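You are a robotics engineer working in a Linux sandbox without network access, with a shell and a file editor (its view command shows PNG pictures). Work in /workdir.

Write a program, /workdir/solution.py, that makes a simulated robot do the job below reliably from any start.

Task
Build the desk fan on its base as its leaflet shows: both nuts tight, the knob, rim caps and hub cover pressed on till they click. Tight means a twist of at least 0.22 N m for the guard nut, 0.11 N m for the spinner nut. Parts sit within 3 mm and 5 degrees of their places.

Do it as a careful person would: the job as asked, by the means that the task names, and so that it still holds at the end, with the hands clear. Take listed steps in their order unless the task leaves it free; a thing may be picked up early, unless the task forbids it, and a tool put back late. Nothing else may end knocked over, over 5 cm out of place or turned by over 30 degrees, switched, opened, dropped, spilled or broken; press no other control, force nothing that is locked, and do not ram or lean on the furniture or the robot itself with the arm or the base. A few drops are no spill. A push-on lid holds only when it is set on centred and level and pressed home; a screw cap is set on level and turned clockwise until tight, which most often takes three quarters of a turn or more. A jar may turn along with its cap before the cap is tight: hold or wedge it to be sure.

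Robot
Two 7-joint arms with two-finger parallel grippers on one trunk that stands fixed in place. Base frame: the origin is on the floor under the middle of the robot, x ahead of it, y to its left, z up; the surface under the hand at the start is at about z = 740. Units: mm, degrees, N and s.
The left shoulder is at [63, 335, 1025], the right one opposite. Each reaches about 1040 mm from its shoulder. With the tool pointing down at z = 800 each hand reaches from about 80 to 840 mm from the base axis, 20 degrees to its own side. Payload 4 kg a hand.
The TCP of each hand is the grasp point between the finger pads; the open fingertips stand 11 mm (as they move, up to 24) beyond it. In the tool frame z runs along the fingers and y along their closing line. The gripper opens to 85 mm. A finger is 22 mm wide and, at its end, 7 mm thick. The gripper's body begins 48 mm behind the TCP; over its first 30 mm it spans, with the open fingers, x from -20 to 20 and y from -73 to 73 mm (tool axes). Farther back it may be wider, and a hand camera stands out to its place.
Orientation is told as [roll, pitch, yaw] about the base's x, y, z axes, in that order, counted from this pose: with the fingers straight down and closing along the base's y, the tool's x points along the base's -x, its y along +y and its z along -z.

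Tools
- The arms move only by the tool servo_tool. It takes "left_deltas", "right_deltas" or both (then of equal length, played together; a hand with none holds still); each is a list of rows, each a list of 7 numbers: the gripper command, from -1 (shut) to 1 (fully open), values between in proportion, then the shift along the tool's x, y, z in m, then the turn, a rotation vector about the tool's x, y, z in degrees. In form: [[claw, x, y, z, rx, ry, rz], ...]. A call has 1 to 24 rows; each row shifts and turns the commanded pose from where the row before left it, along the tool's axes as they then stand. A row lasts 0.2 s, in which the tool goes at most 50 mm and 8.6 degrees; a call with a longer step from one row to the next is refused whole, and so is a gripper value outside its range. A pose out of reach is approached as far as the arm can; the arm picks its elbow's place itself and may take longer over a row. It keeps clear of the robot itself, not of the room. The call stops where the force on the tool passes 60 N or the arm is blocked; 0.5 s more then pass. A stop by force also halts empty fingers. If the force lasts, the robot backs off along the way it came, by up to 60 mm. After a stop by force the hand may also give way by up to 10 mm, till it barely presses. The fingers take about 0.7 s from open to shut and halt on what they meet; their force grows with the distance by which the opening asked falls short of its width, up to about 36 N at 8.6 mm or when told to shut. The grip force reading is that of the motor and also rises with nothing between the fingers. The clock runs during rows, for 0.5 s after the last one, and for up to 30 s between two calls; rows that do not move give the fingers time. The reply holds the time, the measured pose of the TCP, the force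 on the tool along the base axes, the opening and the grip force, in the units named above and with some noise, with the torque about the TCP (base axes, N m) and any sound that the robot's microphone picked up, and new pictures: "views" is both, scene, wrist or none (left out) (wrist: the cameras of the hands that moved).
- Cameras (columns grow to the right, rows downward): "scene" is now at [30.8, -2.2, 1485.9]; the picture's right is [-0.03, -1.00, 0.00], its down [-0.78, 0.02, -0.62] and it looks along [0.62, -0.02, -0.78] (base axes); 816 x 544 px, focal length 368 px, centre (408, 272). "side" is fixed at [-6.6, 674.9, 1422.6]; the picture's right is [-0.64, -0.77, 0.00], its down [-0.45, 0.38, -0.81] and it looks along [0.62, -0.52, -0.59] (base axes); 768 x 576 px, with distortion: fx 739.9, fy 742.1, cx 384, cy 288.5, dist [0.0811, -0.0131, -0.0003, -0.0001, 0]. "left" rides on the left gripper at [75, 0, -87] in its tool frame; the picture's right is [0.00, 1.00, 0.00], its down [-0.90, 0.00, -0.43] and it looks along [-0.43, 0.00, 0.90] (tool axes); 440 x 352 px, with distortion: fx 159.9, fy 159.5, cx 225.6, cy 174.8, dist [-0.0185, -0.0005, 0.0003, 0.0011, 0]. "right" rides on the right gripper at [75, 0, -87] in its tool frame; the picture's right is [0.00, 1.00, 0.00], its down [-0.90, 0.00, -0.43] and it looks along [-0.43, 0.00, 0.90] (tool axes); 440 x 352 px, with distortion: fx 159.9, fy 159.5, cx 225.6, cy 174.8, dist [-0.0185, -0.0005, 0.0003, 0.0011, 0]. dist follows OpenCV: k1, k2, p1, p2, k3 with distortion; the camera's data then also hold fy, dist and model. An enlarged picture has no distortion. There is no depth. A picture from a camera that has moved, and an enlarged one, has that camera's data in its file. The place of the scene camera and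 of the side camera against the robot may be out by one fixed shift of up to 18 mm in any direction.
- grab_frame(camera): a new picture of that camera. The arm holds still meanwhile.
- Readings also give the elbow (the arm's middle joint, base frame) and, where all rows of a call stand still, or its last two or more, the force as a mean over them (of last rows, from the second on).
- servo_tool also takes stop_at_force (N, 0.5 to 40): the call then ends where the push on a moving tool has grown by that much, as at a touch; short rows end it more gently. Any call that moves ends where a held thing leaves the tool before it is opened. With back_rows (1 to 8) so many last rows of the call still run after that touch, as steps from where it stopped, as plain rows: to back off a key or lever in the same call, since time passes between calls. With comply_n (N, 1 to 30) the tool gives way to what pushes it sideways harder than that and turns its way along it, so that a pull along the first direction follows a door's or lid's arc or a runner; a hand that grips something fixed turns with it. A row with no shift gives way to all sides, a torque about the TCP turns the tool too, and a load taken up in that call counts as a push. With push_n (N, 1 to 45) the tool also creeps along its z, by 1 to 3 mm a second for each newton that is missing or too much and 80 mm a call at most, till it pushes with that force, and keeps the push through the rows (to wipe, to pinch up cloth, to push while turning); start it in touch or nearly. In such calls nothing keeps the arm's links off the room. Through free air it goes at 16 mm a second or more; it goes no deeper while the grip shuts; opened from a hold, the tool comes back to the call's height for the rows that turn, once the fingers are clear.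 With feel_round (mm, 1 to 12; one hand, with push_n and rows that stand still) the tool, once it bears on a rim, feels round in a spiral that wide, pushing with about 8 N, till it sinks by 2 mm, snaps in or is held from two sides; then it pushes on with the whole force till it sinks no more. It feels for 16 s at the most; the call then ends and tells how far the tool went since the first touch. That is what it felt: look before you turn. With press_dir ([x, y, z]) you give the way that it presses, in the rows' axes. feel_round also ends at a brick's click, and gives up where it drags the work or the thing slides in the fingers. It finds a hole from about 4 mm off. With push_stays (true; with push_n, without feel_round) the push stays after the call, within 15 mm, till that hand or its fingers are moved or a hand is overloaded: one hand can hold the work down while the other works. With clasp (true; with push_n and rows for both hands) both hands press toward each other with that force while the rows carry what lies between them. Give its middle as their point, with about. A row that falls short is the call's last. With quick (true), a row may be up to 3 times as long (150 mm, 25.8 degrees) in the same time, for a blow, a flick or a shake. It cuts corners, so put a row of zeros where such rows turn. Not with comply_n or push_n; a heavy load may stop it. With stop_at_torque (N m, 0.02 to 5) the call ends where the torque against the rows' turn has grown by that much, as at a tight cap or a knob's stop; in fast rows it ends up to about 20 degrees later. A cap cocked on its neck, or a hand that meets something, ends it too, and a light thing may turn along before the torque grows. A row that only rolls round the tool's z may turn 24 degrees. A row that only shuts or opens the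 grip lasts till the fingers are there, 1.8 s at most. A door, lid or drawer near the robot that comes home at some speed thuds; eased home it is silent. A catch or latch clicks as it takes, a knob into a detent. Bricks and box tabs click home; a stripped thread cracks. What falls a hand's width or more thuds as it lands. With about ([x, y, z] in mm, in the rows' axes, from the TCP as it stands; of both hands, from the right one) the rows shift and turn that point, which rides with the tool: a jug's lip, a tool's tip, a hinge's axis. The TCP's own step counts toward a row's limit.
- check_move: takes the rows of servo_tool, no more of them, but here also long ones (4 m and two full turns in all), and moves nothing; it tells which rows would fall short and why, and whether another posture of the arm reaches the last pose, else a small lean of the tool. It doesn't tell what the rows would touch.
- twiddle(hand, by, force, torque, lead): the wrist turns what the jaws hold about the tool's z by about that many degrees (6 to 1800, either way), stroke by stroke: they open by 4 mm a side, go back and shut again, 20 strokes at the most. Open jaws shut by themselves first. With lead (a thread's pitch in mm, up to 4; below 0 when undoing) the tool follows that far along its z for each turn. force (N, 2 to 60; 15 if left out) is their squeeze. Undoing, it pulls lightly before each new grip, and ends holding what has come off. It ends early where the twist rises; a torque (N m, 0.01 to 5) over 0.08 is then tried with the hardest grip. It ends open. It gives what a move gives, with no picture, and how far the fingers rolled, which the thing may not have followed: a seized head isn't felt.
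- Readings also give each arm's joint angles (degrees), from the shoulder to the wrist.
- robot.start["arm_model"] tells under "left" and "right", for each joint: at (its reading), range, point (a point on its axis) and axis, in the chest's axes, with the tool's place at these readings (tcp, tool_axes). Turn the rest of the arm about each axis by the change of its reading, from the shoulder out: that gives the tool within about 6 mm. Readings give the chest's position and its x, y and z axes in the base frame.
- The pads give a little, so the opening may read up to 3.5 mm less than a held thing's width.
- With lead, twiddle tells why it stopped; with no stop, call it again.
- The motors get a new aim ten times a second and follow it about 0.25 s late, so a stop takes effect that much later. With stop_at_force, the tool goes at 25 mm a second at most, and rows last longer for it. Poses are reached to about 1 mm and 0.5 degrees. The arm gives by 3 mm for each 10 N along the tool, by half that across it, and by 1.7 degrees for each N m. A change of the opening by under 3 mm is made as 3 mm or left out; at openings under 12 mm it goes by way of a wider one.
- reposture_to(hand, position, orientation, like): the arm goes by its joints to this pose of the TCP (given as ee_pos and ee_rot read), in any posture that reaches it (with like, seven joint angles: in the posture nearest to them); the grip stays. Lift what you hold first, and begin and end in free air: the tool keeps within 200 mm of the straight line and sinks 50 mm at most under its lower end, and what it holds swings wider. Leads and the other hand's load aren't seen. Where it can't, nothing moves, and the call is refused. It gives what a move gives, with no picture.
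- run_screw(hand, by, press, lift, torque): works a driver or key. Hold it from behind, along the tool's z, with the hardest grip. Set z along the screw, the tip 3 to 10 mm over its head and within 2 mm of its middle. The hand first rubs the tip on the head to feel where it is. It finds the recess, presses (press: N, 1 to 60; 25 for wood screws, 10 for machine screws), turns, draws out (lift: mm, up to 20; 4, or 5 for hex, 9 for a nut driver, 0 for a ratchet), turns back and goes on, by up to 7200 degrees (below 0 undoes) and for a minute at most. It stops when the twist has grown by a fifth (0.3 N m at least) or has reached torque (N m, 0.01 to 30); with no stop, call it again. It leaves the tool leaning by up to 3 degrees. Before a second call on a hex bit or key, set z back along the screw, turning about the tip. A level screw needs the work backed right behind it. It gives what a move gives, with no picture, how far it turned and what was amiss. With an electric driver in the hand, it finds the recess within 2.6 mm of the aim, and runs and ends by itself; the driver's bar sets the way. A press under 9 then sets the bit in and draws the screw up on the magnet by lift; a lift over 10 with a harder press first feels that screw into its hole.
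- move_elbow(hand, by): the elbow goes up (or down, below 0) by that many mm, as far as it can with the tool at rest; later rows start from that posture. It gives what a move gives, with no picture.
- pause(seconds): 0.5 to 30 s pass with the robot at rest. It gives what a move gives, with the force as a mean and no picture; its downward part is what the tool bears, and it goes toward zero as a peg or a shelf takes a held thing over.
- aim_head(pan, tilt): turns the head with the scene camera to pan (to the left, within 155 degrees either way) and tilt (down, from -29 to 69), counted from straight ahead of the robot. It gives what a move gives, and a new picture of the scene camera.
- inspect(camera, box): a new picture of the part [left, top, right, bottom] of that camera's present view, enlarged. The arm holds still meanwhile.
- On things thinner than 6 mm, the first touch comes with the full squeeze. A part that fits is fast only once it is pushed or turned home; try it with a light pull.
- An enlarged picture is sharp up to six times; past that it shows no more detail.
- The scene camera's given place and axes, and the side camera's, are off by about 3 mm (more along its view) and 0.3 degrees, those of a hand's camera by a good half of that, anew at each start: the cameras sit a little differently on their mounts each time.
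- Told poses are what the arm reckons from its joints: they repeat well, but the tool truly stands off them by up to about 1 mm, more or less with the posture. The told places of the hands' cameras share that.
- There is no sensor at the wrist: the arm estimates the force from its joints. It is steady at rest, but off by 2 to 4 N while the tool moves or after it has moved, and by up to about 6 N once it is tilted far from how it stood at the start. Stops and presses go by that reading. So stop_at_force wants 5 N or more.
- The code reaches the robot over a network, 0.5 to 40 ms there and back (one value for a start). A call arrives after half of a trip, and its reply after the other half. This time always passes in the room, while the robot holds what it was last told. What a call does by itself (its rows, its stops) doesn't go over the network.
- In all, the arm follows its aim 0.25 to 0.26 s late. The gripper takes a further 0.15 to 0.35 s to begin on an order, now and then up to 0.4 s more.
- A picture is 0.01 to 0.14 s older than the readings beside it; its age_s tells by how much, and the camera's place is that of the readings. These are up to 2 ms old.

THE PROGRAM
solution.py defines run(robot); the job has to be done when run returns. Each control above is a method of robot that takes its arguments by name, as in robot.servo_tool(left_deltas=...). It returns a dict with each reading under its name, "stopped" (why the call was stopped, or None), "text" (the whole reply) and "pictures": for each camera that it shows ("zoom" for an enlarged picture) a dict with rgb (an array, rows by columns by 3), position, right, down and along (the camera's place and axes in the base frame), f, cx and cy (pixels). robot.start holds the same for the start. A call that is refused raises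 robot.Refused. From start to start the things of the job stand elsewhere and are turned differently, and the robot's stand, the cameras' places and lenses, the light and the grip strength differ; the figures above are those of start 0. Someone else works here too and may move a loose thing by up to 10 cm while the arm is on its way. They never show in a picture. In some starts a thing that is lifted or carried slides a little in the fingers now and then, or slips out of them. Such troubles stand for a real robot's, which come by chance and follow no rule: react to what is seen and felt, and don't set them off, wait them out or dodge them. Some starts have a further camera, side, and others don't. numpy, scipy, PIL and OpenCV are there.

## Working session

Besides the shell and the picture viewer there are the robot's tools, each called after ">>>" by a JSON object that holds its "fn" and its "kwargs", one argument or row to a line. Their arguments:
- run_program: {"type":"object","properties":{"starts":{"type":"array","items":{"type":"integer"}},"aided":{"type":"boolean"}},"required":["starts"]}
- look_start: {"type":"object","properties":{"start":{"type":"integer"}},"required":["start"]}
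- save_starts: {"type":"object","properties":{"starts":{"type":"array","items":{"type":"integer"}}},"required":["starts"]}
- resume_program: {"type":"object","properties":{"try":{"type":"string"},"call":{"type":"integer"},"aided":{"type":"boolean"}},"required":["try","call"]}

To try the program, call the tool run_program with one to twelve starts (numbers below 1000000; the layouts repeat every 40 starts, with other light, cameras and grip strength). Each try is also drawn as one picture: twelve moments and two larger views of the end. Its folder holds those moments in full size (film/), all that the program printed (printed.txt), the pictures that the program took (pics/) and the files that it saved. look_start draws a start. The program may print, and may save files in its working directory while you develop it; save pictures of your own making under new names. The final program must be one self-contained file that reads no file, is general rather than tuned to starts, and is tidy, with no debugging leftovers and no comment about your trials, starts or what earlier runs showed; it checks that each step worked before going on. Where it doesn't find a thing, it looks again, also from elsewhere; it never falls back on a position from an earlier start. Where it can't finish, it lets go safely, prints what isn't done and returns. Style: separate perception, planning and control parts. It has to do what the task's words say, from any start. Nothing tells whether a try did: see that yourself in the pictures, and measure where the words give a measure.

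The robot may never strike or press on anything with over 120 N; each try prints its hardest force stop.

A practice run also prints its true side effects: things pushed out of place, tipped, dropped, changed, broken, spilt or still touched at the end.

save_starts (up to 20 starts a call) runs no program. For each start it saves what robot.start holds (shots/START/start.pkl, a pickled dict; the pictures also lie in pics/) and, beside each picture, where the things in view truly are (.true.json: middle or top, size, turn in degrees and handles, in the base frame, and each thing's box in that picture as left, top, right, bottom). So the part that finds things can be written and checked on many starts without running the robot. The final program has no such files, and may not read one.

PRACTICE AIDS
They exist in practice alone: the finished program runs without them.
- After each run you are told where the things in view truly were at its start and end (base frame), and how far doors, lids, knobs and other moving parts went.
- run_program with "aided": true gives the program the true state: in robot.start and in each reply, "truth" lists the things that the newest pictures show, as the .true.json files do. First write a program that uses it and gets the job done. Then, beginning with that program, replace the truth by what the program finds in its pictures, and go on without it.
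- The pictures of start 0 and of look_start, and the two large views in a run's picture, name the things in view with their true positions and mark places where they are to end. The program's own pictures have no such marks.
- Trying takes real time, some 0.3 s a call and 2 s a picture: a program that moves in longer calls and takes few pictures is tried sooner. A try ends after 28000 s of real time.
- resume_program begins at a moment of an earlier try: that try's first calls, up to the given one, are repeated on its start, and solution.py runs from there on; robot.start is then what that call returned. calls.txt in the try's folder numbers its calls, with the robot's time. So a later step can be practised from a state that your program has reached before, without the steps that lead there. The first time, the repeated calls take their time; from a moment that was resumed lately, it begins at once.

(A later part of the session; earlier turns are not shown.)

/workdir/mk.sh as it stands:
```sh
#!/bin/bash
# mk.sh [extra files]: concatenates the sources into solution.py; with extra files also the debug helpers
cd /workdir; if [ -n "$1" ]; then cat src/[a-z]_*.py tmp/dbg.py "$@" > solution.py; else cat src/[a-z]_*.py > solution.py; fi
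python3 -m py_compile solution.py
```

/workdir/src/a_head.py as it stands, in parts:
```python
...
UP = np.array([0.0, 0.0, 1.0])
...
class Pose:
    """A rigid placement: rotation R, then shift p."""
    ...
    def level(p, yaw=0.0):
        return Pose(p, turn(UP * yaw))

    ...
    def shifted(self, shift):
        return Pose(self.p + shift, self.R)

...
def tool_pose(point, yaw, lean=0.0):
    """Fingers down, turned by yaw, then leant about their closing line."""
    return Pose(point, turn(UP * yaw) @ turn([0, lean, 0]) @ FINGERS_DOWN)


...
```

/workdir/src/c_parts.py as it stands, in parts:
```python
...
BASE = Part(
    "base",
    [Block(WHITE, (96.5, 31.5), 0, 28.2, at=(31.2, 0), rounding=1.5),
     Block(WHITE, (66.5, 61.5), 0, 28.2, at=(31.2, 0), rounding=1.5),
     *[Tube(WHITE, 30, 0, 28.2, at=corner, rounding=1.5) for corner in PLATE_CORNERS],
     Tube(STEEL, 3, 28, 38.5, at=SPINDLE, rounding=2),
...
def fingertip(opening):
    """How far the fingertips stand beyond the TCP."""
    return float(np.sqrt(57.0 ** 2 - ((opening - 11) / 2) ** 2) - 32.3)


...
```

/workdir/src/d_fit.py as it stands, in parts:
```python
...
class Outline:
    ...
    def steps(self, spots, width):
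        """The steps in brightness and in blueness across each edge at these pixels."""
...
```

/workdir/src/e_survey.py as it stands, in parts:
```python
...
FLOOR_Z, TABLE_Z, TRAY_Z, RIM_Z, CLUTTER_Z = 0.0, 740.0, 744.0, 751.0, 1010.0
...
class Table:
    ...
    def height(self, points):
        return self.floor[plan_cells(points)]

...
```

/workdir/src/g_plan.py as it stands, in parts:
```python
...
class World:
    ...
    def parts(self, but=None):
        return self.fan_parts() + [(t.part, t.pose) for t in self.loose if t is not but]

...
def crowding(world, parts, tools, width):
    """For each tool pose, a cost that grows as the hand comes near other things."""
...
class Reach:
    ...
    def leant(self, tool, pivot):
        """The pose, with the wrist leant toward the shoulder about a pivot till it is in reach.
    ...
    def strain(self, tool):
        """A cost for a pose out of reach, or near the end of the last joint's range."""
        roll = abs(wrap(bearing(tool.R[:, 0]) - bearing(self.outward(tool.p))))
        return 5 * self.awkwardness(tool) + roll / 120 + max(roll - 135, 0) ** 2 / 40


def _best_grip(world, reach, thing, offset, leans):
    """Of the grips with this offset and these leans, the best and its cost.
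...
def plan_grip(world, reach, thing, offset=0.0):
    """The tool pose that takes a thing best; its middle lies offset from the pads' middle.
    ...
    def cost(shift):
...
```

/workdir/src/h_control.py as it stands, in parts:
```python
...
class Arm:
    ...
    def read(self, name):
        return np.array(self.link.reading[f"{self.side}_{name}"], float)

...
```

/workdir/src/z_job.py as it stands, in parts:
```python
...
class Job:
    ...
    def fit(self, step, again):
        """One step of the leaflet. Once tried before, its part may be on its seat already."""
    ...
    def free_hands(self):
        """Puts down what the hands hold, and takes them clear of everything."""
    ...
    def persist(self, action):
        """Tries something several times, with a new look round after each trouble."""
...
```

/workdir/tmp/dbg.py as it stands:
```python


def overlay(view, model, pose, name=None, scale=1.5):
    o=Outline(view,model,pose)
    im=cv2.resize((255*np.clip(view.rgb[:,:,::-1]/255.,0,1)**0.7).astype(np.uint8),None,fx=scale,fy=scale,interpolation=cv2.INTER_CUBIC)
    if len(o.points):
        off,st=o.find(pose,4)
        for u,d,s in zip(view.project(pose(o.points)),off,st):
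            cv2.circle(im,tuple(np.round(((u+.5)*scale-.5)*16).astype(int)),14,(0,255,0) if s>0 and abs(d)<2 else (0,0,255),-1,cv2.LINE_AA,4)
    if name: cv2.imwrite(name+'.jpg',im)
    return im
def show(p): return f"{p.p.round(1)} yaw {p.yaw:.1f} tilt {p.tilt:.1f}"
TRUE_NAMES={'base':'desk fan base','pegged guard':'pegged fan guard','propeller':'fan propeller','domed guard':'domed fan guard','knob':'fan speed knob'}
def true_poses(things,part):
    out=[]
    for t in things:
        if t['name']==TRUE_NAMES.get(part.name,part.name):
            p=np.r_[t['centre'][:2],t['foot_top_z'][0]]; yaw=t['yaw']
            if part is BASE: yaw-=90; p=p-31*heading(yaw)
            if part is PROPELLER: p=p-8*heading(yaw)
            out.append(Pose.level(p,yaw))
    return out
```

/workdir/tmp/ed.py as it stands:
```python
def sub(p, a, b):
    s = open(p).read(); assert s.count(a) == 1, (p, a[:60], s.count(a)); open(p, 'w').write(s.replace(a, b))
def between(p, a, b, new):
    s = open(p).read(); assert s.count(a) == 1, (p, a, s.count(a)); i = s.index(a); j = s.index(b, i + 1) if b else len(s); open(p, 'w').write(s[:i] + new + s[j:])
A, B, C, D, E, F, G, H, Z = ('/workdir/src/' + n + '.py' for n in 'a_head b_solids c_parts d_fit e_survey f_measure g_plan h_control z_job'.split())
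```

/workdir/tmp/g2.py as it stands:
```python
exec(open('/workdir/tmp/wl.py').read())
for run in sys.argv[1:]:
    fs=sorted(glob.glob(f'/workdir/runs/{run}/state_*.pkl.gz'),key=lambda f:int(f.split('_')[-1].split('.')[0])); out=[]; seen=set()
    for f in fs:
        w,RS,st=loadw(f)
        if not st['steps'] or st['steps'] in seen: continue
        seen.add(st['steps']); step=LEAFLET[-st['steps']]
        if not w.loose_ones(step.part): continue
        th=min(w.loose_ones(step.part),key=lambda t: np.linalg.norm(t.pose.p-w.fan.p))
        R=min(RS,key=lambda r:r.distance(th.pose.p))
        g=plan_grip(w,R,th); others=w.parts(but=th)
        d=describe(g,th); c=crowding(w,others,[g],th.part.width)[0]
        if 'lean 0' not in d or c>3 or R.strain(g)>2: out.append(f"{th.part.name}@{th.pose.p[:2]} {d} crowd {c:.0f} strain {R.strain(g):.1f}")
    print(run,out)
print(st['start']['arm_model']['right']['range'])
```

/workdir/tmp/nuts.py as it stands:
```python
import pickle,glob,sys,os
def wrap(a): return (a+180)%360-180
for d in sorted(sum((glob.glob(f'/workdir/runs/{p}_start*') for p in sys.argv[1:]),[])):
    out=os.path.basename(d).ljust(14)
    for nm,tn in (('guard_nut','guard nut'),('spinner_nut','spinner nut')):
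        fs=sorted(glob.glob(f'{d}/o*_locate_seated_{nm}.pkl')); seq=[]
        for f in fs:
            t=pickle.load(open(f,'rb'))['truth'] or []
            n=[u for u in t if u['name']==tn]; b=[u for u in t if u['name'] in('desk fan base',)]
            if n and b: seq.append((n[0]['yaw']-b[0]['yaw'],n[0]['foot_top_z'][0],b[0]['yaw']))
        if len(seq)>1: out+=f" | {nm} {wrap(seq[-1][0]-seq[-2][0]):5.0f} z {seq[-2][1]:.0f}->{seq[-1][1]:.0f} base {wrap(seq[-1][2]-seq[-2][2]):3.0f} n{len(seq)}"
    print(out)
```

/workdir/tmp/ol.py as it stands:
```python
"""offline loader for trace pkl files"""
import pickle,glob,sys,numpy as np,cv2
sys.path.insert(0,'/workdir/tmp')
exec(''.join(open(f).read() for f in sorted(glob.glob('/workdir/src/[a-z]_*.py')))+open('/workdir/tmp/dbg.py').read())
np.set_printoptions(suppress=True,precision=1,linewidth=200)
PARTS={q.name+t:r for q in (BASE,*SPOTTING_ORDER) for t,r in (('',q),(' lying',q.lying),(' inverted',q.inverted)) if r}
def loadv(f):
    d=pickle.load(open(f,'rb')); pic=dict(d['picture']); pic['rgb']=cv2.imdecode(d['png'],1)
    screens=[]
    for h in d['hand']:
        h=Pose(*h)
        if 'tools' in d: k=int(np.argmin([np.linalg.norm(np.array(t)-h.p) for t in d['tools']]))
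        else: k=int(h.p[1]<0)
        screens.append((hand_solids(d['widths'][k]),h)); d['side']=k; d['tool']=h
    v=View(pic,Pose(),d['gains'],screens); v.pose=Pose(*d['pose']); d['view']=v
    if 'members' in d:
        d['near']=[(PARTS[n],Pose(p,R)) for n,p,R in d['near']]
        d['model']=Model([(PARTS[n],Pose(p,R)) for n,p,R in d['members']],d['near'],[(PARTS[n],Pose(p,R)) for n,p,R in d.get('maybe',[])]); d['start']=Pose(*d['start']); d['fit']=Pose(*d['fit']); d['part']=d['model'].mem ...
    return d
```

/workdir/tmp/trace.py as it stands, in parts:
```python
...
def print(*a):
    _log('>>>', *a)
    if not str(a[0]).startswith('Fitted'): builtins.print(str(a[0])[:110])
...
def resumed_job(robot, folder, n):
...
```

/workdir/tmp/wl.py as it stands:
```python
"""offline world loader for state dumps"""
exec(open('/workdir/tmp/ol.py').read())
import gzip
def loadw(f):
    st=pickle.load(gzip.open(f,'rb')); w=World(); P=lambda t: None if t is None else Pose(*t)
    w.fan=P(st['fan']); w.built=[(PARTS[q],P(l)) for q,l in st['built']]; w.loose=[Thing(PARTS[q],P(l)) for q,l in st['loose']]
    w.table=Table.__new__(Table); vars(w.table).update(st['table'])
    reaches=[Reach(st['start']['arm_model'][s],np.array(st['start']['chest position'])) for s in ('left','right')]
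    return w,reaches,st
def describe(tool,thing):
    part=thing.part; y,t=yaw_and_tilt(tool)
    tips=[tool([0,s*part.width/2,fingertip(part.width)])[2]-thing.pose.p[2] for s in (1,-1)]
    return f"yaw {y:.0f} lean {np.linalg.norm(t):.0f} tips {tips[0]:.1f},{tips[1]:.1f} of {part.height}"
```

View /workdir/tmp/m.png

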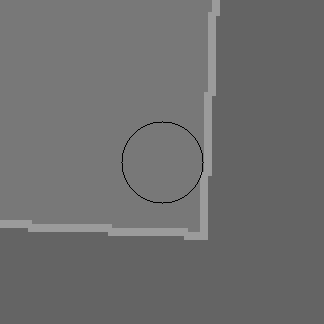

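```bash
cd /workdir && cat > tmp/e45.py <<'E'
exec(open('/workdir/tmp/ed.py').read())
between(G,'def _best_grip(','def plan_grip(','''def _best_grip(world, reach, thing, offset, leans):
    """Of the grips with this offset and these leans, the best and its cost.

    Fingers may come to rest on a tray's rim. They stay above one that they would close on.
    """
    part, pose = thing.part, thing.pose
    holds = part.holds or [Pose.level((0, 0, 0), yaw) for yaw in range(0, 360, 10)]
    gaps = [(0, side * (part.width / 2 + out), fingertip(part.width))
            for side in (1, -1) for out in (0, 2, 4, 6)]
    onto_rim = UP * np.clip(RIM_Z + 1.5 - pose.p[2] - part.tips, 0, part.spare)
    tools, raised, costs = [], [], []
    for hold, lean in itertools.product(holds, leans):
        slope = np.sin(np.radians(lean))
        between = pose(hold.p + UP * (part.tips + 11 * abs(slope) - offset * slope))
        tool = tool_pose(between, pose.yaw + hold.yaw, lean)
        tool = reach.leant(tool @ Pose((offset, 0, -fingertip(part.width))), between)
        astride = (world.table.height(tool(gaps)) > tool(gaps)[:, 2]).any()
        askew = abs(tool.R[:, 1] @ pose.R[:, 2]) * max(part.width, 30)
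        sag = 3 * abs(tool.R[:, 0] @ pose.R[:, 0]) * (part is BASE)
        wrong_end = abs(hold.yaw) / 30 * (part is part.upright.lying)
        missed = sum(np.linalg.norm(tool.p - miss.p) < 40 and tool.R[:, 0] @ miss.R[:, 0] > 0.95
                     for miss in world.misses)
        raised.append(tool.shifted(onto_rim))
        tools.append(raised[-1] if astride else tool)
        costs.append(reach.strain(tool) + 3 * askew + 40 * (1 + tool.R[2, 2]) + sag + wrong_end
                     + 10 * astride + 8 * missed)
    others = [(other, at) for other, at in world.parts(but=thing)
              if other is not BASE or part is not BASE]
    costs += (0.25 * crowding(world, others, tools, part.width)
              + 0.75 * crowding(world, others, raised, part.width))
    return tools[costs.argmin()], costs.min()


''')
E
python3 tmp/e45.py && python3 tmp/g2.py 040_start71 040_start73 040_start79 043_start148 043_start155 043_start125 040_start54; grep -n "def resumed\|def true_poses\|def show\|def overlay" tmp/*.py | head; ls tmp/t*.py | head -30
```

```text
040_start71 ['hub cover@[ 776. -254.] yaw -10 lean 2 tips 2.9,2.9 of 17 crowd 12 strain 21.7']
040_start73 ['guard nut@[786. 310.] yaw 180 lean 3 tips 3.1,3.1 of 12.6 crowd 0 strain 0.0', 'hub cover@[ 808. -242.] yaw -30 lean 10 tips 4.5,4.5 of 17 crowd 6 strain 2.7']
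040_start79 ['hub cover@[ 712. -266.] yaw -30 lean 0 tips 2.5,2.5 of 17 crowd 3 strain 3.2']
043_start148 ['hub cover@[ 494. -344.] yaw 100 lean 0 tips 2.5,2.5 of 17 crowd 29 strain 0.7']
043_start155 ['hub cover@[ 808. -196.] yaw -30 lean 12 tips 4.9,4.9 of 17 crowd 0 strain 1.6']
043_start125 ['knob@[578. 432.] yaw -90 lean 0 tips 2.5,2.5 of 16 crowd 7 strain 0.7']
040_start54 []
[[-175.0, 175.0], [-126.0, 126.0], [-175.0, 175.0], [2.0, 145.0], [-175.0, 175.0], [-117.0, 117.0], [-175.0, 175.0]]
tmp/dbg.py:3:def overlay(view, model, pose, name=None, scale=1.5):
tmp/dbg.py:12:def show(p): return f"{p.p.round(1)} yaw {p.yaw:.1f} tilt {p.tilt:.1f}"
tmp/dbg.py:14:def true_poses(things,part):
tmp/trace.py:113:def resumed_job(robot, folder, n):
tmp/x.py:55:def resumed(robot,n):
tmp/trace.py
tmp/tri.py
```

```bash
cd /workdir && cat > tmp/res.py <<'E'

def run(robot):
    job = resumed_job(robot, RES_FOLDER, RES_N)
    try:
        while job.steps:
            job.clicks_before, job.presses = job.link.clicks, 0
            job.persist(lambda again: job.fit(job.steps[0], again))
            print(f"Fitted the {job.steps.pop(0).part.name}.")
    except Trouble:
        print("Not done")
    job.free_hands()
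E
echo "RES_FOLDER, RES_N = '043_start155', 373" > tmp/resn.py; ./mk.sh tmp/trace.py tmp/resn.py tmp/res.py
```

```text
(no output)
```

>>> {"fn": "resume_program", "kwargs": {
  "try": "043_start155",
  "call": 373,
  "aided": true
}}

```text
start 155: the program ran to its end; ended at 851 s after 34 calls; force stops 0; side effects: none; picture: runs/044_start155/film.png
truly, at the start (base frame, mm): desk fan base middle [695.0, 17.0, 818.0], turned -88.0 degrees; pegged fan guard middle [703.0, 224.0, 770.0], turned -92.0 degrees; fan propeller middle [552.0, -184.0, 757.0], turned 48.0 degrees; domed fan guard middle [741.0, -362.0, 767.0], turned -94.0 degrees; guard nut middle [762.0, 362.0, 750.0], turned -92.0 degrees; spinner nut middle [692.0, 364.0, 751.0], turned -92.0 degrees; rim cap middle [574.0, 312.0, 751.0], turned -92.0 degrees; rim cap middle [572.0, 262.0, 751.0], turned -92.0 degrees; rim cap middle [571.0, 212.0, 751.0], turned -92.0 degrees; rim cap middle [569.0, 162.0, 751.0], turned -92.0 degrees; hub cover middle [811.0, -192.0, 752.0], turned -102.0 degrees; fan speed knob middle [647.0, 471.0, 748.0], turned -129.0 degrees; fan nuts tray middle [674.0, 264.0, 745.0], turned -92.0 degrees; fan blade tray middle [704.0, -287.0, 745.0], turned -94.0 degrees
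truly, at the end (base frame, mm): desk fan base middle [466.0, -20.0, 818.0], turned -89.0 degrees; pegged fan guard middle [497.0, -20.0, 866.0], turned -90.0 degrees; fan propeller middle [501.0, -13.0, 874.0], turned 64.0 degrees; domed fan guard middle [497.0, -20.0, 899.0], turned -90.0 degrees; guard nut middle [497.0, -20.0, 851.0], turned -128.0 degrees; spinner nut middle [497.0, -20.0, 895.0], turned -133.0 degrees; rim cap middle [434.0, 44.0, 890.0], turned -121.0 degrees; rim cap middle [561.0, 43.0, 890.0], turned -35.0 degrees; rim cap middle [561.0, -84.0, 890.0], turned -124.0 degrees; rim cap middle [433.0, -83.0, 890.0], turned 154.0 degrees; hub cover middle [497.0, -20.0, 919.0], turned 128.0 degrees; fan speed knob middle [392.0, -21.0, 776.0], turned 174.0 degrees; stock card middle [190.0, -617.0, 851.0], turned -176.0 degrees
```

```bash
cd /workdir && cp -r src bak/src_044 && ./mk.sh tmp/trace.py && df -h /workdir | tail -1
```

```text
/dev/vda        252G  4.4G   77G   6% /
```

>>> {"fn": "run_program", "kwargs": {
  "starts": [160,162,164,166,168,171,172,173,175,176,177,178],
  "aided": true
}}

```text
start 160: the program ran to its end; ended at 981 s after 485 calls; force stops 0; side effects: none; picture: runs/045_start160/film.png
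truly, at the start (base frame, mm): desk fan base middle [599.0, 59.0, 818.0], turned -82.0 degrees; pegged fan guard middle [623.0, 307.0, 770.0], turned -82.0 degrees; fan propeller middle [545.0, -171.0, 757.0], turned -91.0 degrees; domed fan guard middle [640.0, -323.0, 767.0], turned -91.0 degrees; guard nut middle [657.0, 453.0, 750.0], turned -82.0 degrees; spinner nut middle [587.0, 443.0, 751.0], turned -82.0 degrees; rim cap middle [480.0, 371.0, 751.0], turned -82.0 degrees; rim cap middle [487.0, 322.0, 751.0], turned -82.0 degrees; rim cap middle [495.0, 273.0, 751.0], turned -82.0 degrees; rim cap middle [502.0, 223.0, 751.0], turned -82.0 degrees; hub cover middle [711.0, -127.0, 752.0], turned -105.0 degrees; fan speed knob middle [474.0, 429.0, 752.0], turned 113.0 degrees; fan nuts tray middle [587.0, 342.0, 745.0], turned -82.0 degrees; fan blade tray middle [599.0, -250.0, 745.0], turned -91.0 degrees; teal t-shirt middle [864.0, 193.0, 788.0], its own corners (two of the hem, then the upper outer ends) [[770.0, 184.0, 749.0], [874.0, 212.0, 746.0], [783.0, 64.0, 756.0], [795.0, 252.0, 745.0]], the middle of its top edge [974.0, 160.0, 749.0], 12% lying open
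truly, at the end (base frame, mm): desk fan base middle [489.0, 11.0, 818.0], turned -82.0 degrees; pegged fan guard middle [519.0, 16.0, 866.0], turned -82.0 degrees; fan propeller middle [523.0, 8.0, 874.0], turned -68.0 degrees; domed fan guard middle [519.0, 17.0, 899.0], turned -82.0 degrees; guard nut middle [519.0, 16.0, 851.0], turned -131.0 degrees; spinner nut middle [519.0, 16.0, 895.0], turned -128.0 degrees; rim cap middle [447.0, 70.0, 890.0], turned -125.0 degrees; rim cap middle [573.0, 88.0, 890.0], turned -32.0 degrees; rim cap middle [591.0, -38.0, 890.0], turned -133.0 degrees; rim cap middle [465.0, -56.0, 890.0], turned -179.0 degrees; hub cover middle [519.0, 17.0, 919.0], turned 137.0 degrees; fan speed knob middle [415.0, 1.0, 776.0], turned 65.0 degrees; stock card middle [90.0, -567.0, 851.0], turned -176.0 degrees; fan nuts tray middle [587.0, 342.0, 745.0], turned -82.0 degrees
Trouble: the pegged guard is not where it was.
Trouble: the spinner nut is not on its seat.
Trouble: the spinner nut is not on its seat.
Trouble: the spinner nut is not on its seat.

start 162: the program ran to its end; ended at 846 s after 415 calls; force stops 0; side effects: none; picture: runs/045_start162/film.png
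truly, at the start (base frame, mm): desk fan base middle [679.0, 25.0, 818.0], turned -97.0 degrees; pegged fan guard middle [691.0, 235.0, 770.0], turned -90.0 degrees; fan propeller middle [486.0, -182.0, 757.0], turned 36.0 degrees; domed fan guard middle [685.0, -359.0, 767.0], turned -91.0 degrees; guard nut middle [746.0, 375.0, 750.0], turned -90.0 degrees; spinner nut middle [676.0, 375.0, 751.0], turned -90.0 degrees; rim cap middle [559.0, 320.0, 751.0], turned -90.0 degrees; rim cap middle [559.0, 270.0, 751.0], turned -90.0 degrees; rim cap middle [559.0, 220.0, 751.0], turned -90.0 degrees; rim cap middle [559.0, 170.0, 751.0], turned -90.0 degrees; hub cover middle [554.0, -393.0, 752.0], turned -39.0 degrees; fan speed knob middle [586.0, 485.0, 748.0], turned 10.0 degrees; fan nuts tray middle [661.0, 275.0, 745.0], turned -90.0 degrees; fan blade tray middle [644.0, -286.0, 745.0], turned -91.0 degrees
truly, at the end (base frame, mm): desk fan base middle [421.0, 12.0, 818.0], turned -96.0 degrees; pegged fan guard middle [451.0, 9.0, 866.0], turned -96.0 degrees; fan propeller middle [456.0, 15.0, 874.0], turned 56.0 degrees; domed fan guard middle [452.0, 8.0, 899.0], turned 2.0 degrees; guard nut middle [451.0, 9.0, 851.0], turned -121.0 degrees; spinner nut middle [451.0, 9.0, 895.0], turned -125.0 degrees; rim cap middle [395.0, 79.0, 890.0], turned -132.0 degrees; rim cap middle [522.0, 65.0, 890.0], turned -31.0 degrees; rim cap middle [508.0, -61.0, 890.0], turned -135.0 degrees; rim cap middle [381.0, -48.0, 890.0], turned -38.0 degrees; hub cover middle [452.0, 8.0, 919.0], turned 14.0 degrees; fan speed knob middle [347.0, 20.0, 776.0], turned -50.0 degrees; stock card middle [140.0, -617.0, 851.0], turned -176.0 degrees

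start 164: the program ran to its end; ended at 811 s after 403 calls; force stops 0; side effects: none; picture: runs/045_start164/film.png
truly, at the start (base frame, mm): desk fan base middle [633.0, 71.0, 818.0], turned -78.0 degrees; pegged fan guard middle [621.0, 281.0, 770.0], turned -90.0 degrees; fan propeller middle [533.0, -135.0, 757.0], turned -78.0 degrees; domed fan guard middle [635.0, -308.0, 767.0], turned -89.0 degrees; guard nut middle [675.0, 421.0, 750.0], turned -90.0 degrees; spinner nut middle [605.0, 421.0, 751.0], turned -90.0 degrees; rim cap middle [488.0, 365.0, 751.0], turned -90.0 degrees; rim cap middle [489.0, 315.0, 751.0], turned -90.0 degrees; rim cap middle [489.0, 265.0, 751.0], turned -90.0 degrees; rim cap middle [489.0, 215.0, 751.0], turned -90.0 degrees; hub cover middle [509.0, -356.0, 752.0], turned 177.0 degrees; fan speed knob middle [474.0, 527.0, 748.0], turned 132.0 degrees; fan blade tray middle [591.0, -236.0, 745.0], turned -89.0 degrees; fan nuts tray middle [591.0, 321.0, 745.0], turned -90.0 degrees
truly, at the end (base frame, mm): desk fan base middle [394.0, 26.0, 818.0], turned -77.0 degrees; pegged fan guard middle [424.0, 33.0, 866.0], turned -77.0 degrees; fan propeller middle [427.0, 26.0, 874.0], turned -64.0 degrees; domed fan guard middle [424.0, 33.0, 899.0], turned -77.0 degrees; guard nut middle [424.0, 33.0, 851.0], turned -136.0 degrees; spinner nut middle [424.0, 33.0, 895.0], turned -129.0 degrees; rim cap middle [348.0, 81.0, 890.0], turned -121.0 degrees; rim cap middle [472.0, 109.0, 890.0], turned -27.0 degrees; rim cap middle [500.0, -16.0, 890.0], turned -105.0 degrees; rim cap middle [376.0, -43.0, 890.0], turned 157.0 degrees; hub cover middle [424.0, 33.0, 919.0], turned -145.0 degrees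; fan speed knob middle [321.0, 10.0, 776.0], turned 78.0 degrees; stock card middle [90.0, -567.0, 851.0], turned -176.0 degrees; fan nuts tray middle [591.0, 321.0, 745.0], turned -90.0 degrees
Trouble: the pegged guard is not where it was.

start 166: the program ran to its end; ended at 827 s after 402 calls; force stops 0; side effects: none; picture: runs/045_start166/film.png
truly, at the start (base frame, mm): desk fan base middle [691.0, 31.0, 818.0], turned 82.0 degrees; pegged fan guard middle [691.0, 235.0, 770.0], turned -90.0 degrees; fan propeller middle [612.0, -182.0, 757.0], turned -90.0 degrees; domed fan guard middle [709.0, -332.0, 767.0], turned -90.0 degrees; guard nut middle [746.0, 375.0, 750.0], turned -90.0 degrees; spinner nut middle [676.0, 375.0, 751.0], turned -90.0 degrees; rim cap middle [559.0, 320.0, 751.0], turned -90.0 degrees; rim cap middle [559.0, 270.0, 751.0], turned -90.0 degrees; rim cap middle [559.0, 220.0, 751.0], turned -90.0 degrees; rim cap middle [559.0, 170.0, 751.0], turned -90.0 degrees; hub cover middle [576.0, -366.0, 752.0], turned -118.0 degrees; fan speed knob middle [572.0, 466.0, 748.0], turned -60.0 degrees; fan nuts tray middle [661.0, 275.0, 745.0], turned -90.0 degrees; fan blade tray middle [666.0, -260.0, 745.0], turned -90.0 degrees
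truly, at the end (base frame, mm): desk fan base middle [510.0, -11.0, 818.0], turned 82.0 degrees; pegged fan guard middle [479.0, -7.0, 866.0], turned -99.0 degrees; fan propeller middle [481.0, -14.0, 874.0], turned -73.0 degrees; domed fan guard middle [479.0, -7.0, 899.0], turned -8.0 degrees; guard nut middle [479.0, -7.0, 851.0], turned -126.0 degrees; spinner nut middle [479.0, -7.0, 895.0], turned -129.0 degrees; rim cap middle [532.0, -80.0, 890.0], turned -116.0 degrees; rim cap middle [407.0, -60.0, 890.0], turned -43.0 degrees; rim cap middle [426.0, 65.0, 890.0], turned -129.0 degrees; rim cap middle [552.0, 46.0, 890.0], turned -37.0 degrees; hub cover middle [479.0, -7.0, 919.0], turned -71.0 degrees; fan speed knob middle [583.0, -22.0, 776.0], turned -114.0 degrees; stock card middle [140.0, -617.0, 851.0], turned -176.0 degrees

start 168: the program ran to its end; ended at 979 s after 477 calls; force stops 0; side effects: none; picture: runs/045_start168/film.png
truly, at the start (base frame, mm): desk fan base middle [531.0, 65.0, 818.0], turned -98.0 degrees; pegged fan guard middle [630.0, 274.0, 770.0], turned -88.0 degrees; fan propeller middle [357.0, -138.0, 753.0], turned -150.0 degrees; domed fan guard middle [630.0, -141.0, 767.0], turned -174.0 degrees; guard nut middle [679.0, 416.0, 750.0], turned -88.0 degrees; spinner nut middle [609.0, 413.0, 751.0], turned -88.0 degrees; rim cap middle [495.0, 354.0, 751.0], turned -88.0 degrees; rim cap middle [497.0, 304.0, 751.0], turned -88.0 degrees; rim cap middle [499.0, 254.0, 751.0], turned -88.0 degrees; rim cap middle [501.0, 204.0, 751.0], turned -88.0 degrees; hub cover middle [493.0, -350.0, 752.0], turned 165.0 degrees; fan speed knob middle [468.0, 437.0, 752.0], turned 53.0 degrees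; fan blade tray middle [611.0, -205.0, 745.0], turned -90.0 degrees; fan nuts tray middle [598.0, 313.0, 745.0], turned -88.0 degrees; desk fan leaflet middle [875.0, -206.0, 873.0], turned -90.0 degrees
truly, at the end (base frame, mm): desk fan base middle [343.0, 60.0, 818.0], turned -100.0 degrees; pegged fan guard middle [374.0, 54.0, 866.0], turned -99.0 degrees; fan propeller middle [368.0, 49.0, 874.0], turned -136.0 degrees; domed fan guard middle [374.0, 55.0, 899.0], turned -99.0 degrees; guard nut middle [374.0, 54.0, 851.0], turned -145.0 degrees; spinner nut middle [374.0, 54.0, 895.0], turned -137.0 degrees; rim cap middle [321.0, 127.0, 890.0], turned -136.0 degrees; rim cap middle [447.0, 107.0, 890.0], turned -56.0 degrees; rim cap middle [426.0, -19.0, 890.0], turned -130.0 degrees; rim cap middle [301.0, 1.0, 890.0], turned 147.0 degrees; hub cover middle [374.0, 55.0, 919.0], turned -132.0 degrees; fan speed knob middle [270.0, 73.0, 776.0], turned -12.0 degrees; stock card middle [90.0, -567.0, 851.0], turned -176.0 degrees; fan nuts tray middle [598.0, 313.0, 745.0], turned -88.0 degrees
Trouble: the fingers did not get the guard nut.
Trouble: the spinner nut is not on its seat.
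Trouble: the spinner nut is not on its seat.

start 171: the program ran to its end; ended at 865 s after 420 calls; force stops 0; side effects: none; picture: runs/045_start171/film.png
truly, at the start (base frame, mm): desk fan base middle [544.0, 84.0, 818.0], turned 84.0 degrees; pegged fan guard middle [610.0, 291.0, 770.0], turned -88.0 degrees; fan propeller middle [553.0, -154.0, 757.0], turned -89.0 degrees; domed fan guard middle [653.0, -301.0, 767.0], turned -89.0 degrees; guard nut middle [661.0, 433.0, 750.0], turned -88.0 degrees; spinner nut middle [591.0, 431.0, 751.0], turned -88.0 degrees; rim cap middle [476.0, 372.0, 751.0], turned -88.0 degrees; rim cap middle [477.0, 322.0, 751.0], turned -88.0 degrees; rim cap middle [479.0, 272.0, 751.0], turned -88.0 degrees; rim cap middle [480.0, 222.0, 751.0], turned -88.0 degrees; hub cover middle [510.0, -343.0, 752.0], turned -122.0 degrees; fan speed knob middle [524.0, 452.0, 752.0], turned 29.0 degrees; fan blade tray middle [609.0, -230.0, 745.0], turned -89.0 degrees; fan nuts tray middle [579.0, 330.0, 745.0], turned -88.0 degrees
truly, at the end (base frame, mm): desk fan base middle [513.0, 30.0, 818.0], turned 84.0 degrees; pegged fan guard middle [482.0, 33.0, 866.0], turned -95.0 degrees; fan propeller middle [485.0, 26.0, 874.0], turned -67.0 degrees; domed fan guard middle [482.0, 34.0, 899.0], turned -95.0 degrees; guard nut middle [482.0, 33.0, 851.0], turned -132.0 degrees; spinner nut middle [482.0, 33.0, 895.0], turned -134.0 degrees; rim cap middle [540.0, -36.0, 890.0], turned -146.0 degrees; rim cap middle [413.0, -24.0, 890.0], turned -47.0 degrees; rim cap middle [425.0, 103.0, 890.0], turned -135.0 degrees; rim cap middle [551.0, 91.0, 890.0], turned -40.0 degrees; hub cover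 middle [482.0, 34.0, 919.0], turned -75.0 degrees; fan speed knob middle [587.0, 23.0, 776.0], turned -91.0 degrees; stock card middle [90.0, -567.0, 851.0], turned -176.0 degrees; fan nuts tray middle [579.0, 330.0, 745.0], turned -88.0 degrees
Trouble: the fingers did not get the guard nut.

start 172: the program ran to its end; ended at 847 s after 409 calls; force stops 0; side effects: none; picture: runs/045_start172/film.png
truly, at the start (base frame, mm): desk fan base middle [574.0, 90.0, 818.0], turned -91.0 degrees; pegged fan guard middle [641.0, 285.0, 770.0], turned -90.0 degrees; fan propeller middle [554.0, -122.0, 757.0], turned -94.0 degrees; domed fan guard middle [643.0, -278.0, 767.0], turned -94.0 degrees; guard nut middle [696.0, 425.0, 750.0], turned -90.0 degrees; spinner nut middle [626.0, 425.0, 751.0], turned -90.0 degrees; rim cap middle [509.0, 370.0, 751.0], turned -90.0 degrees; rim cap middle [509.0, 320.0, 751.0], turned -90.0 degrees; rim cap middle [509.0, 270.0, 751.0], turned -90.0 degrees; rim cap middle [509.0, 220.0, 751.0], turned -90.0 degrees; hub cover middle [515.0, -322.0, 752.0], turned -82.0 degrees; fan speed knob middle [458.0, 494.0, 748.0], turned -136.0 degrees; fan nuts tray middle [611.0, 325.0, 745.0], turned -90.0 degrees; fan blade tray middle [604.0, -203.0, 745.0], turned -94.0 degrees
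truly, at the end (base frame, mm): desk fan base middle [387.0, 51.0, 818.0], turned -90.0 degrees; pegged fan guard middle [418.0, 51.0, 866.0], turned -89.0 degrees; fan propeller middle [421.0, 44.0, 874.0], turned -69.0 degrees; domed fan guard middle [419.0, 52.0, 899.0], turned -89.0 degrees; guard nut middle [418.0, 51.0, 851.0], turned -82.0 degrees; spinner nut middle [418.0, 51.0, 895.0], turned -146.0 degrees; rim cap middle [354.0, 114.0, 890.0], turned -127.0 degrees; rim cap middle [481.0, 115.0, 890.0], turned -50.0 degrees; rim cap middle [483.0, -12.0, 890.0], turned -125.0 degrees; rim cap middle [355.0, -13.0, 890.0], turned 142.0 degrees; hub cover middle [419.0, 52.0, 919.0], turned -31.0 degrees; fan speed knob middle [313.0, 51.0, 776.0], turned -146.0 degrees; stock card middle [90.0, -567.0, 851.0], turned -176.0 degrees; fan nuts tray middle [611.0, 325.0, 745.0], turned -90.0 degrees
Trouble: the fingers did not get the guard nut.

start 173: the program ran to its end; ended at 808 s after 396 calls; force stops 0; side effects: none; picture: runs/045_start173/film.png
truly, at the start (base frame, mm): desk fan base middle [707.0, 16.0, 818.0], turned 80.0 degrees; pegged fan guard middle [718.0, 239.0, 770.0], turned -93.0 degrees; fan propeller middle [644.0, -196.0, 757.0], turned -92.0 degrees; domed fan guard middle [737.0, -348.0, 767.0], turned -92.0 degrees; guard nut middle [780.0, 376.0, 750.0], turned -93.0 degrees; spinner nut middle [710.0, 379.0, 751.0], turned -93.0 degrees; rim cap middle [591.0, 330.0, 751.0], turned -93.0 degrees; rim cap middle [588.0, 280.0, 751.0], turned -93.0 degrees; rim cap middle [586.0, 230.0, 751.0], turned -93.0 degrees; rim cap middle [583.0, 180.0, 751.0], turned -93.0 degrees; hub cover middle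 [786.0, -207.0, 752.0], turned -47.0 degrees; fan speed knob middle [641.0, 388.0, 752.0], turned -93.0 degrees; fan nuts tray middle [690.0, 280.0, 745.0], turned -93.0 degrees; fan blade tray middle [697.0, -275.0, 745.0], turned -92.0 degrees
truly, at the end (base frame, mm): desk fan base middle [548.0, -13.0, 818.0], turned 82.0 degrees; pegged fan guard middle [517.0, -9.0, 866.0], turned -98.0 degrees; fan propeller middle [519.0, -17.0, 874.0], turned -75.0 degrees; domed fan guard middle [518.0, -8.0, 899.0], turned -98.0 degrees; guard nut middle [517.0, -9.0, 851.0], turned -139.0 degrees; spinner nut middle [517.0, -9.0, 895.0], turned -130.0 degrees; rim cap middle [571.0, -81.0, 890.0], turned -142.0 degrees; rim cap middle [445.0, -63.0, 890.0], turned -43.0 degrees; rim cap middle [463.0, 63.0, 890.0], turned -141.0 degrees; rim cap middle [589.0, 45.0, 890.0], turned -41.0 degrees; hub cover middle [518.0, -8.0, 919.0], turned -50.0 degrees; fan speed knob middle [621.0, -23.0, 776.0], turned -137.0 degrees; stock card middle [190.0, -617.0, 851.0], turned -176.0 degrees

start 175: the program ran to its end; ended at 880 s after 436 calls; force stops 0; side effects: none; picture: runs/045_start175/film.png
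truly, at the start (base frame, mm): desk fan base middle [688.0, 20.0, 818.0], turned 95.0 degrees; pegged fan guard middle [660.0, 240.0, 770.0], turned -91.0 degrees; fan propeller middle [589.0, -214.0, 757.0], turned -86.0 degrees; domed fan guard middle [698.0, -356.0, 767.0], turned -86.0 degrees; guard nut middle [718.0, 379.0, 750.0], turned -91.0 degrees; spinner nut middle [648.0, 380.0, 751.0], turned -91.0 degrees; rim cap middle [530.0, 328.0, 751.0], turned -91.0 degrees; rim cap middle [529.0, 278.0, 751.0], turned -91.0 degrees; rim cap middle [527.0, 228.0, 751.0], turned -91.0 degrees; rim cap middle [526.0, 178.0, 751.0], turned -91.0 degrees; hub cover middle [715.0, -216.0, 752.0], turned -56.0 degrees; fan speed knob middle [518.0, 494.0, 748.0], turned 76.0 degrees; fan nuts tray middle [631.0, 281.0, 745.0], turned -91.0 degrees; fan blade tray middle [650.0, -288.0, 745.0], turned -86.0 degrees
truly, at the end (base frame, mm): desk fan base middle [557.0, -14.0, 818.0], turned 95.0 degrees; pegged fan guard middle [527.0, -17.0, 866.0], turned -84.0 degrees; fan propeller middle [529.0, -25.0, 874.0], turned -71.0 degrees; domed fan guard middle [527.0, -17.0, 899.0], turned -84.0 degrees; guard nut middle [526.0, -17.0, 851.0], turned -144.0 degrees; spinner nut middle [526.0, -17.0, 895.0], turned -136.0 degrees; rim cap middle [596.0, -75.0, 890.0], turned -128.0 degrees; rim cap middle [469.0, -87.0, 890.0], turned 156.0 degrees; rim cap middle [457.0, 40.0, 890.0], turned -125.0 degrees; rim cap middle [584.0, 52.0, 890.0], turned -36.0 degrees; hub cover middle [527.0, -17.0, 919.0], turned -27.0 degrees; fan speed knob middle [631.0, -7.0, 776.0], turned 35.0 degrees; stock card middle [140.0, -617.0, 851.0], turned -176.0 degrees
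Trouble: the fingers did not get the rim cap.

start 176: the program ran to its end; ended at 814 s after 392 calls; force stops 0; side effects: none; picture: runs/045_start176/film.png
truly, at the start (base frame, mm): desk fan base middle [621.0, 90.0, 818.0], turned -90.0 degrees; pegged fan guard middle [631.0, 294.0, 770.0], turned -87.0 degrees; fan propeller middle [549.0, -133.0, 757.0], turned -94.0 degrees; domed fan guard middle [636.0, -288.0, 767.0], turned -94.0 degrees; guard nut middle [679.0, 436.0, 750.0], turned -87.0 degrees; spinner nut middle [609.0, 433.0, 751.0], turned -87.0 degrees; rim cap middle [495.0, 373.0, 751.0], turned -87.0 degrees; rim cap middle [497.0, 323.0, 751.0], turned -87.0 degrees; rim cap middle [500.0, 273.0, 751.0], turned -87.0 degrees; rim cap middle [502.0, 223.0, 751.0], turned -87.0 degrees; hub cover middle [507.0, -241.0, 752.0], turned -106.0 degrees; fan speed knob middle [504.0, 456.0, 752.0], turned -88.0 degrees; fan nuts tray middle [599.0, 332.0, 745.0], turned -87.0 degrees; fan blade tray middle [598.0, -214.0, 745.0], turned -94.0 degrees
truly, at the end (base frame, mm): desk fan base middle [402.0, 41.0, 818.0], turned -89.0 degrees; pegged fan guard middle [433.0, 41.0, 866.0], turned -89.0 degrees; fan propeller middle [436.0, 34.0, 874.0], turned -69.0 degrees; domed fan guard middle [434.0, 42.0, 899.0], turned -89.0 degrees; guard nut middle [433.0, 41.0, 851.0], turned -134.0 degrees; spinner nut middle [433.0, 41.0, 895.0], turned -136.0 degrees; rim cap middle [368.0, 103.0, 890.0], turned -132.0 degrees; rim cap middle [495.0, 106.0, 890.0], turned -39.0 degrees; rim cap middle [498.0, -21.0, 890.0], turned -110.0 degrees; rim cap middle [371.0, -24.0, 890.0], turned 141.0 degrees; hub cover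 middle [434.0, 42.0, 919.0], turned -66.0 degrees; fan speed knob middle [328.0, 40.0, 776.0], turned 134.0 degrees; stock card middle [90.0, -567.0, 851.0], turned -176.0 degrees; fan nuts tray middle [599.0, 332.0, 745.0], turned -87.0 degrees

start 177: the program ran to its end; ended at 820 s after 396 calls; force stops 0; side effects: none; picture: runs/045_start177/film.png
truly, at the start (base frame, mm): desk fan base middle [573.0, -75.0, 818.0], turned -96.0 degrees; pegged fan guard middle [641.0, 135.0, 770.0], turned -90.0 degrees; fan propeller middle [552.0, -323.0, 757.0], turned -92.0 degrees; domed fan guard middle [645.0, -476.0, 767.0], turned -92.0 degrees; guard nut middle [696.0, 275.0, 750.0], turned -90.0 degrees; spinner nut middle [626.0, 275.0, 751.0], turned -90.0 degrees; rim cap middle [509.0, 220.0, 751.0], turned -90.0 degrees; rim cap middle [509.0, 170.0, 751.0], turned -90.0 degrees; rim cap middle [509.0, 120.0, 751.0], turned -90.0 degrees; rim cap middle [509.0, 70.0, 751.0], turned -90.0 degrees; hub cover middle [524.0, -510.0, 752.0], turned 180.0 degrees; fan speed knob middle [557.0, 408.0, 748.0], turned 21.0 degrees; fan blade tray middle [604.0, -402.0, 745.0], turned -92.0 degrees; fan nuts tray middle [611.0, 175.0, 745.0], turned -90.0 degrees
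truly, at the end (base frame, mm): desk fan base middle [405.0, -104.0, 818.0], turned -96.0 degrees; pegged fan guard middle [436.0, -107.0, 866.0], turned -95.0 degrees; fan propeller middle [438.0, -114.0, 874.0], turned -71.0 degrees; domed fan guard middle [436.0, -107.0, 899.0], turned -5.0 degrees; guard nut middle [436.0, -107.0, 851.0], turned -146.0 degrees; spinner nut middle [436.0, -107.0, 895.0], turned -130.0 degrees; rim cap middle [378.0, -38.0, 890.0], turned -125.0 degrees; rim cap middle [505.0, -49.0, 890.0], turned -33.0 degrees; rim cap middle [494.0, -176.0, 890.0], turned -111.0 degrees; rim cap middle [367.0, -165.0, 890.0], turned 147.0 degrees; hub cover middle [436.0, -107.0, 919.0], turned -129.0 degrees; fan speed knob middle [331.0, -96.0, 776.0], turned -38.0 degrees; fan blade tray middle [604.0, -402.0, 745.0], turned -92.0 degrees

start 178: the program ran to its end; ended at 826 s after 414 calls; force stops 0; side effects: none; picture: runs/045_start178/film.png
truly, at the start (base frame, mm): desk fan base middle [626.0, -69.0, 818.0], turned -84.0 degrees; pegged fan guard middle [691.0, 135.0, 770.0], turned -90.0 degrees; fan propeller middle [586.0, -323.0, 757.0], turned -89.0 degrees; domed fan guard middle [686.0, -471.0, 767.0], turned -89.0 degrees; guard nut middle [746.0, 275.0, 750.0], turned -90.0 degrees; spinner nut middle [676.0, 275.0, 751.0], turned -90.0 degrees; rim cap middle [559.0, 220.0, 751.0], turned -90.0 degrees; rim cap middle [559.0, 170.0, 751.0], turned -90.0 degrees; rim cap middle [559.0, 120.0, 751.0], turned -90.0 degrees; rim cap middle [559.0, 70.0, 751.0], turned -90.0 degrees; hub cover middle [527.0, -491.0, 752.0], turned 12.0 degrees; fan speed knob middle [526.0, 382.0, 748.0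], turned 102.0 degrees; fan nuts tray middle [661.0, 175.0, 745.0], turned -90.0 degrees
truly, at the end (base frame, mm): desk fan base middle [416.0, -88.0, 818.0], turned -84.0 degrees; pegged fan guard middle [447.0, -85.0, 866.0], turned -84.0 degrees; fan propeller middle [450.0, -92.0, 874.0], turned -59.0 degrees; domed fan guard middle [447.0, -86.0, 899.0], turned -84.0 degrees; guard nut middle [447.0, -85.0, 851.0], turned -133.0 degrees; spinner nut middle [447.0, -85.0, 895.0], turned -131.0 degrees; rim cap middle [377.0, -29.0, 890.0], turned -120.0 degrees; rim cap middle [504.0, -15.0, 890.0], turned -22.0 degrees; rim cap middle [517.0, -142.0, 890.0], turned -96.0 degrees; rim cap middle [390.0, -155.0, 890.0], turned 171.0 degrees; hub cover middle [447.0, -86.0, 919.0], turned 52.0 degrees; fan speed knob middle [342.0, -96.0, 776.0], turned 56.0 degrees; stock card middle [140.0, -717.0, 851.0], turned -176.0 degrees; fan blade tray middle [642.0, -399.0, 745.0], turned -89.0 degrees
Trouble: the fingers did not get the knob.
```

```bash
cd /workdir; for s in 168 171 172 175 178; do echo "== $s"; grep -B6 -A12 "did not get" runs/045_start$s/trace.txt | grep "take\|loose_\|lowered\|>>>\|true \|servo" | cut -c1-200; done; python3 tmp/nuts.py 045_start160 045_start168 045_start172 045_start171
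```

```text
== 168
[ 169.4 #104] >>> Fitted the pegged guard.
[ 169.4 #104] take left guard nut 
[ 173.0 #106]    o022_locate_loose_guard_nut [675.4 413.6 744. ] yaw -0.9 tilt 0.0 s 0.83 moved [-4.6 -0.4 -0. ] err [-3.6 -2.4 -0. ] cpu 0.0
[ 176.4 #108]    o023_locate_loose_guard_nut [676.2 413.5 744. ] yaw -0.8 tilt 0.0 s 0.91 moved [ 0.8 -0.1 -0. ] err [-2.8 -2.5 -0. ] cpu 0.0
[ 181.6 #110]    lowered left touch False at [-0.  -1.2  0.4] F [-0.4 -0.2  1.1] foot 
[ 184.6 #112] >>> Trouble: the fingers did not get the guard nut.
[ 196.4 #120]    true  [('guard nut', [672.0, 340.0, 750.0], 0)]
[ 205.3 #125] take left guard nut 
== 171
[ 182.0 #109] >>> Fitted the pegged guard.
[ 182.0 #109] take left guard nut 
[ 185.2 #111]    o022_locate_loose_guard_nut [660.6 432.3 744. ] yaw -0.0 tilt 0.0 s 0.84 moved [ 0.6 -1.7 -0. ] err [-0.4 -0.7 -0. ] cpu 0.0
[ 188.6 #113]    o023_locate_loose_guard_nut [660.8 432.1 744. ] yaw -0.2 tilt 0.0 s 0.93 moved [ 0.1 -0.2 -0. ] err [-0.2 -0.9 -0. ] cpu 0.0
[ 193.8 #115]    lowered left touch False at [ 0.4 -0.3 -0.7] F [0.7 1.  1. ] foot 
[ 196.8 #117] >>> Trouble: the fingers did not get the guard nut.
[ 208.1 #125]    true  [('guard nut', [641.0, 372.0, 750.0], 0)]
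[ 217.6 #130] take left guard nut 
== 172
[ 170.7 #104] >>> Fitted the pegged guard.
[ 170.7 #104] take left guard nut 
[ 174.2 #106]    o022_locate_loose_guard_nut [696.8 425.4 744. ] yaw -1.9 tilt 0.0 s 0.83 moved [ 2.8  1.4 -0. ] err [ 0.8  0.4 -0. ] cpu 0.0
[ 177.7 #108]    o023_locate_loose_guard_nut [696.7 425.6 744. ] yaw -0.0 tilt 0.0 s 0.94 moved [-0.1  0.2 -0. ] err [ 0.7  0.6 -0. ] cpu 0.0
[ 182.9 #110]    lowered left touch False at [-0.3  0.4 -0.5] F [-0.5  0.2  3.6] foot 
[ 186.2 #112] >>> Trouble: the fingers did not get the guard nut.
[ 198.0 #120]    true  [('guard nut', [634.0, 369.0, 750.0], 0)]
[ 207.5 #125] take left guard nut 
== 175
[ 703.2 #323] take left rim cap 
[ 707.7 #327]    o064_locate_loose_rim_cap [528.5 277.  744. ] yaw 0.0 tilt 0.0 s 0.96 moved [ 4.5  3.  -0. ] err [ 0.5 -1.  -0. ] cpu 0.1
[ 711.2 #329]    o065_locate_loose_rim_cap [528.9 277.  744. ] yaw -4.3 tilt 0.0 s 0.98 moved [0.4 0.  0. ] err [ 0.9 -1.   0. ] cpu 0.2
[ 716.4 #331]    lowered left touch False at [-0.2 -0.2 -0.4] F [-0.1 -1.5 -1.1] foot 
[ 718.8 #333] >>> Trouble: the fingers did not get the rim cap.
[ 727.6 #340]    true  [('rim cap', [530.0, 328.0, 751.0], 0), ('rim cap', [534.0, 191.0, 751.0], 0), ('rim cap', [457.0, 40.0, 890.0], 0), ('rim cap', [584.0, 52.0, 890.0], 0)]
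[ 746.0 #348] take left rim cap 
== 178
[  80.4 #54] take left knob 
[  87.0 #57]    o011_locate_loose_knob [526.  381.9 740. ] yaw 1.9 tilt 0.0 s 0.90 moved [4.  3.9 0. ] err [-0.  -0.1  0. ] cpu 0.2
[  90.5 #59]    o012_locate_loose_knob [525.9 381.6 740. ] yaw 3.9 tilt 0.0 s 0.91 moved [-0.1 -0.4  0. ] err [-0.1 -0.4  0. ] cpu 0.2
[  96.0 #61]    lowered left touch False at [-0.5 -0.3  0.2] F [-0.4 -0.2  2. ] foot 
[  98.6 #63] >>> Trouble: the fingers did not get the knob.
[ 107.3 #70]    true  [('fan speed', [465.0, 312.0, 748.0], 0)]
[ 122.1 #79] take left knob 
```

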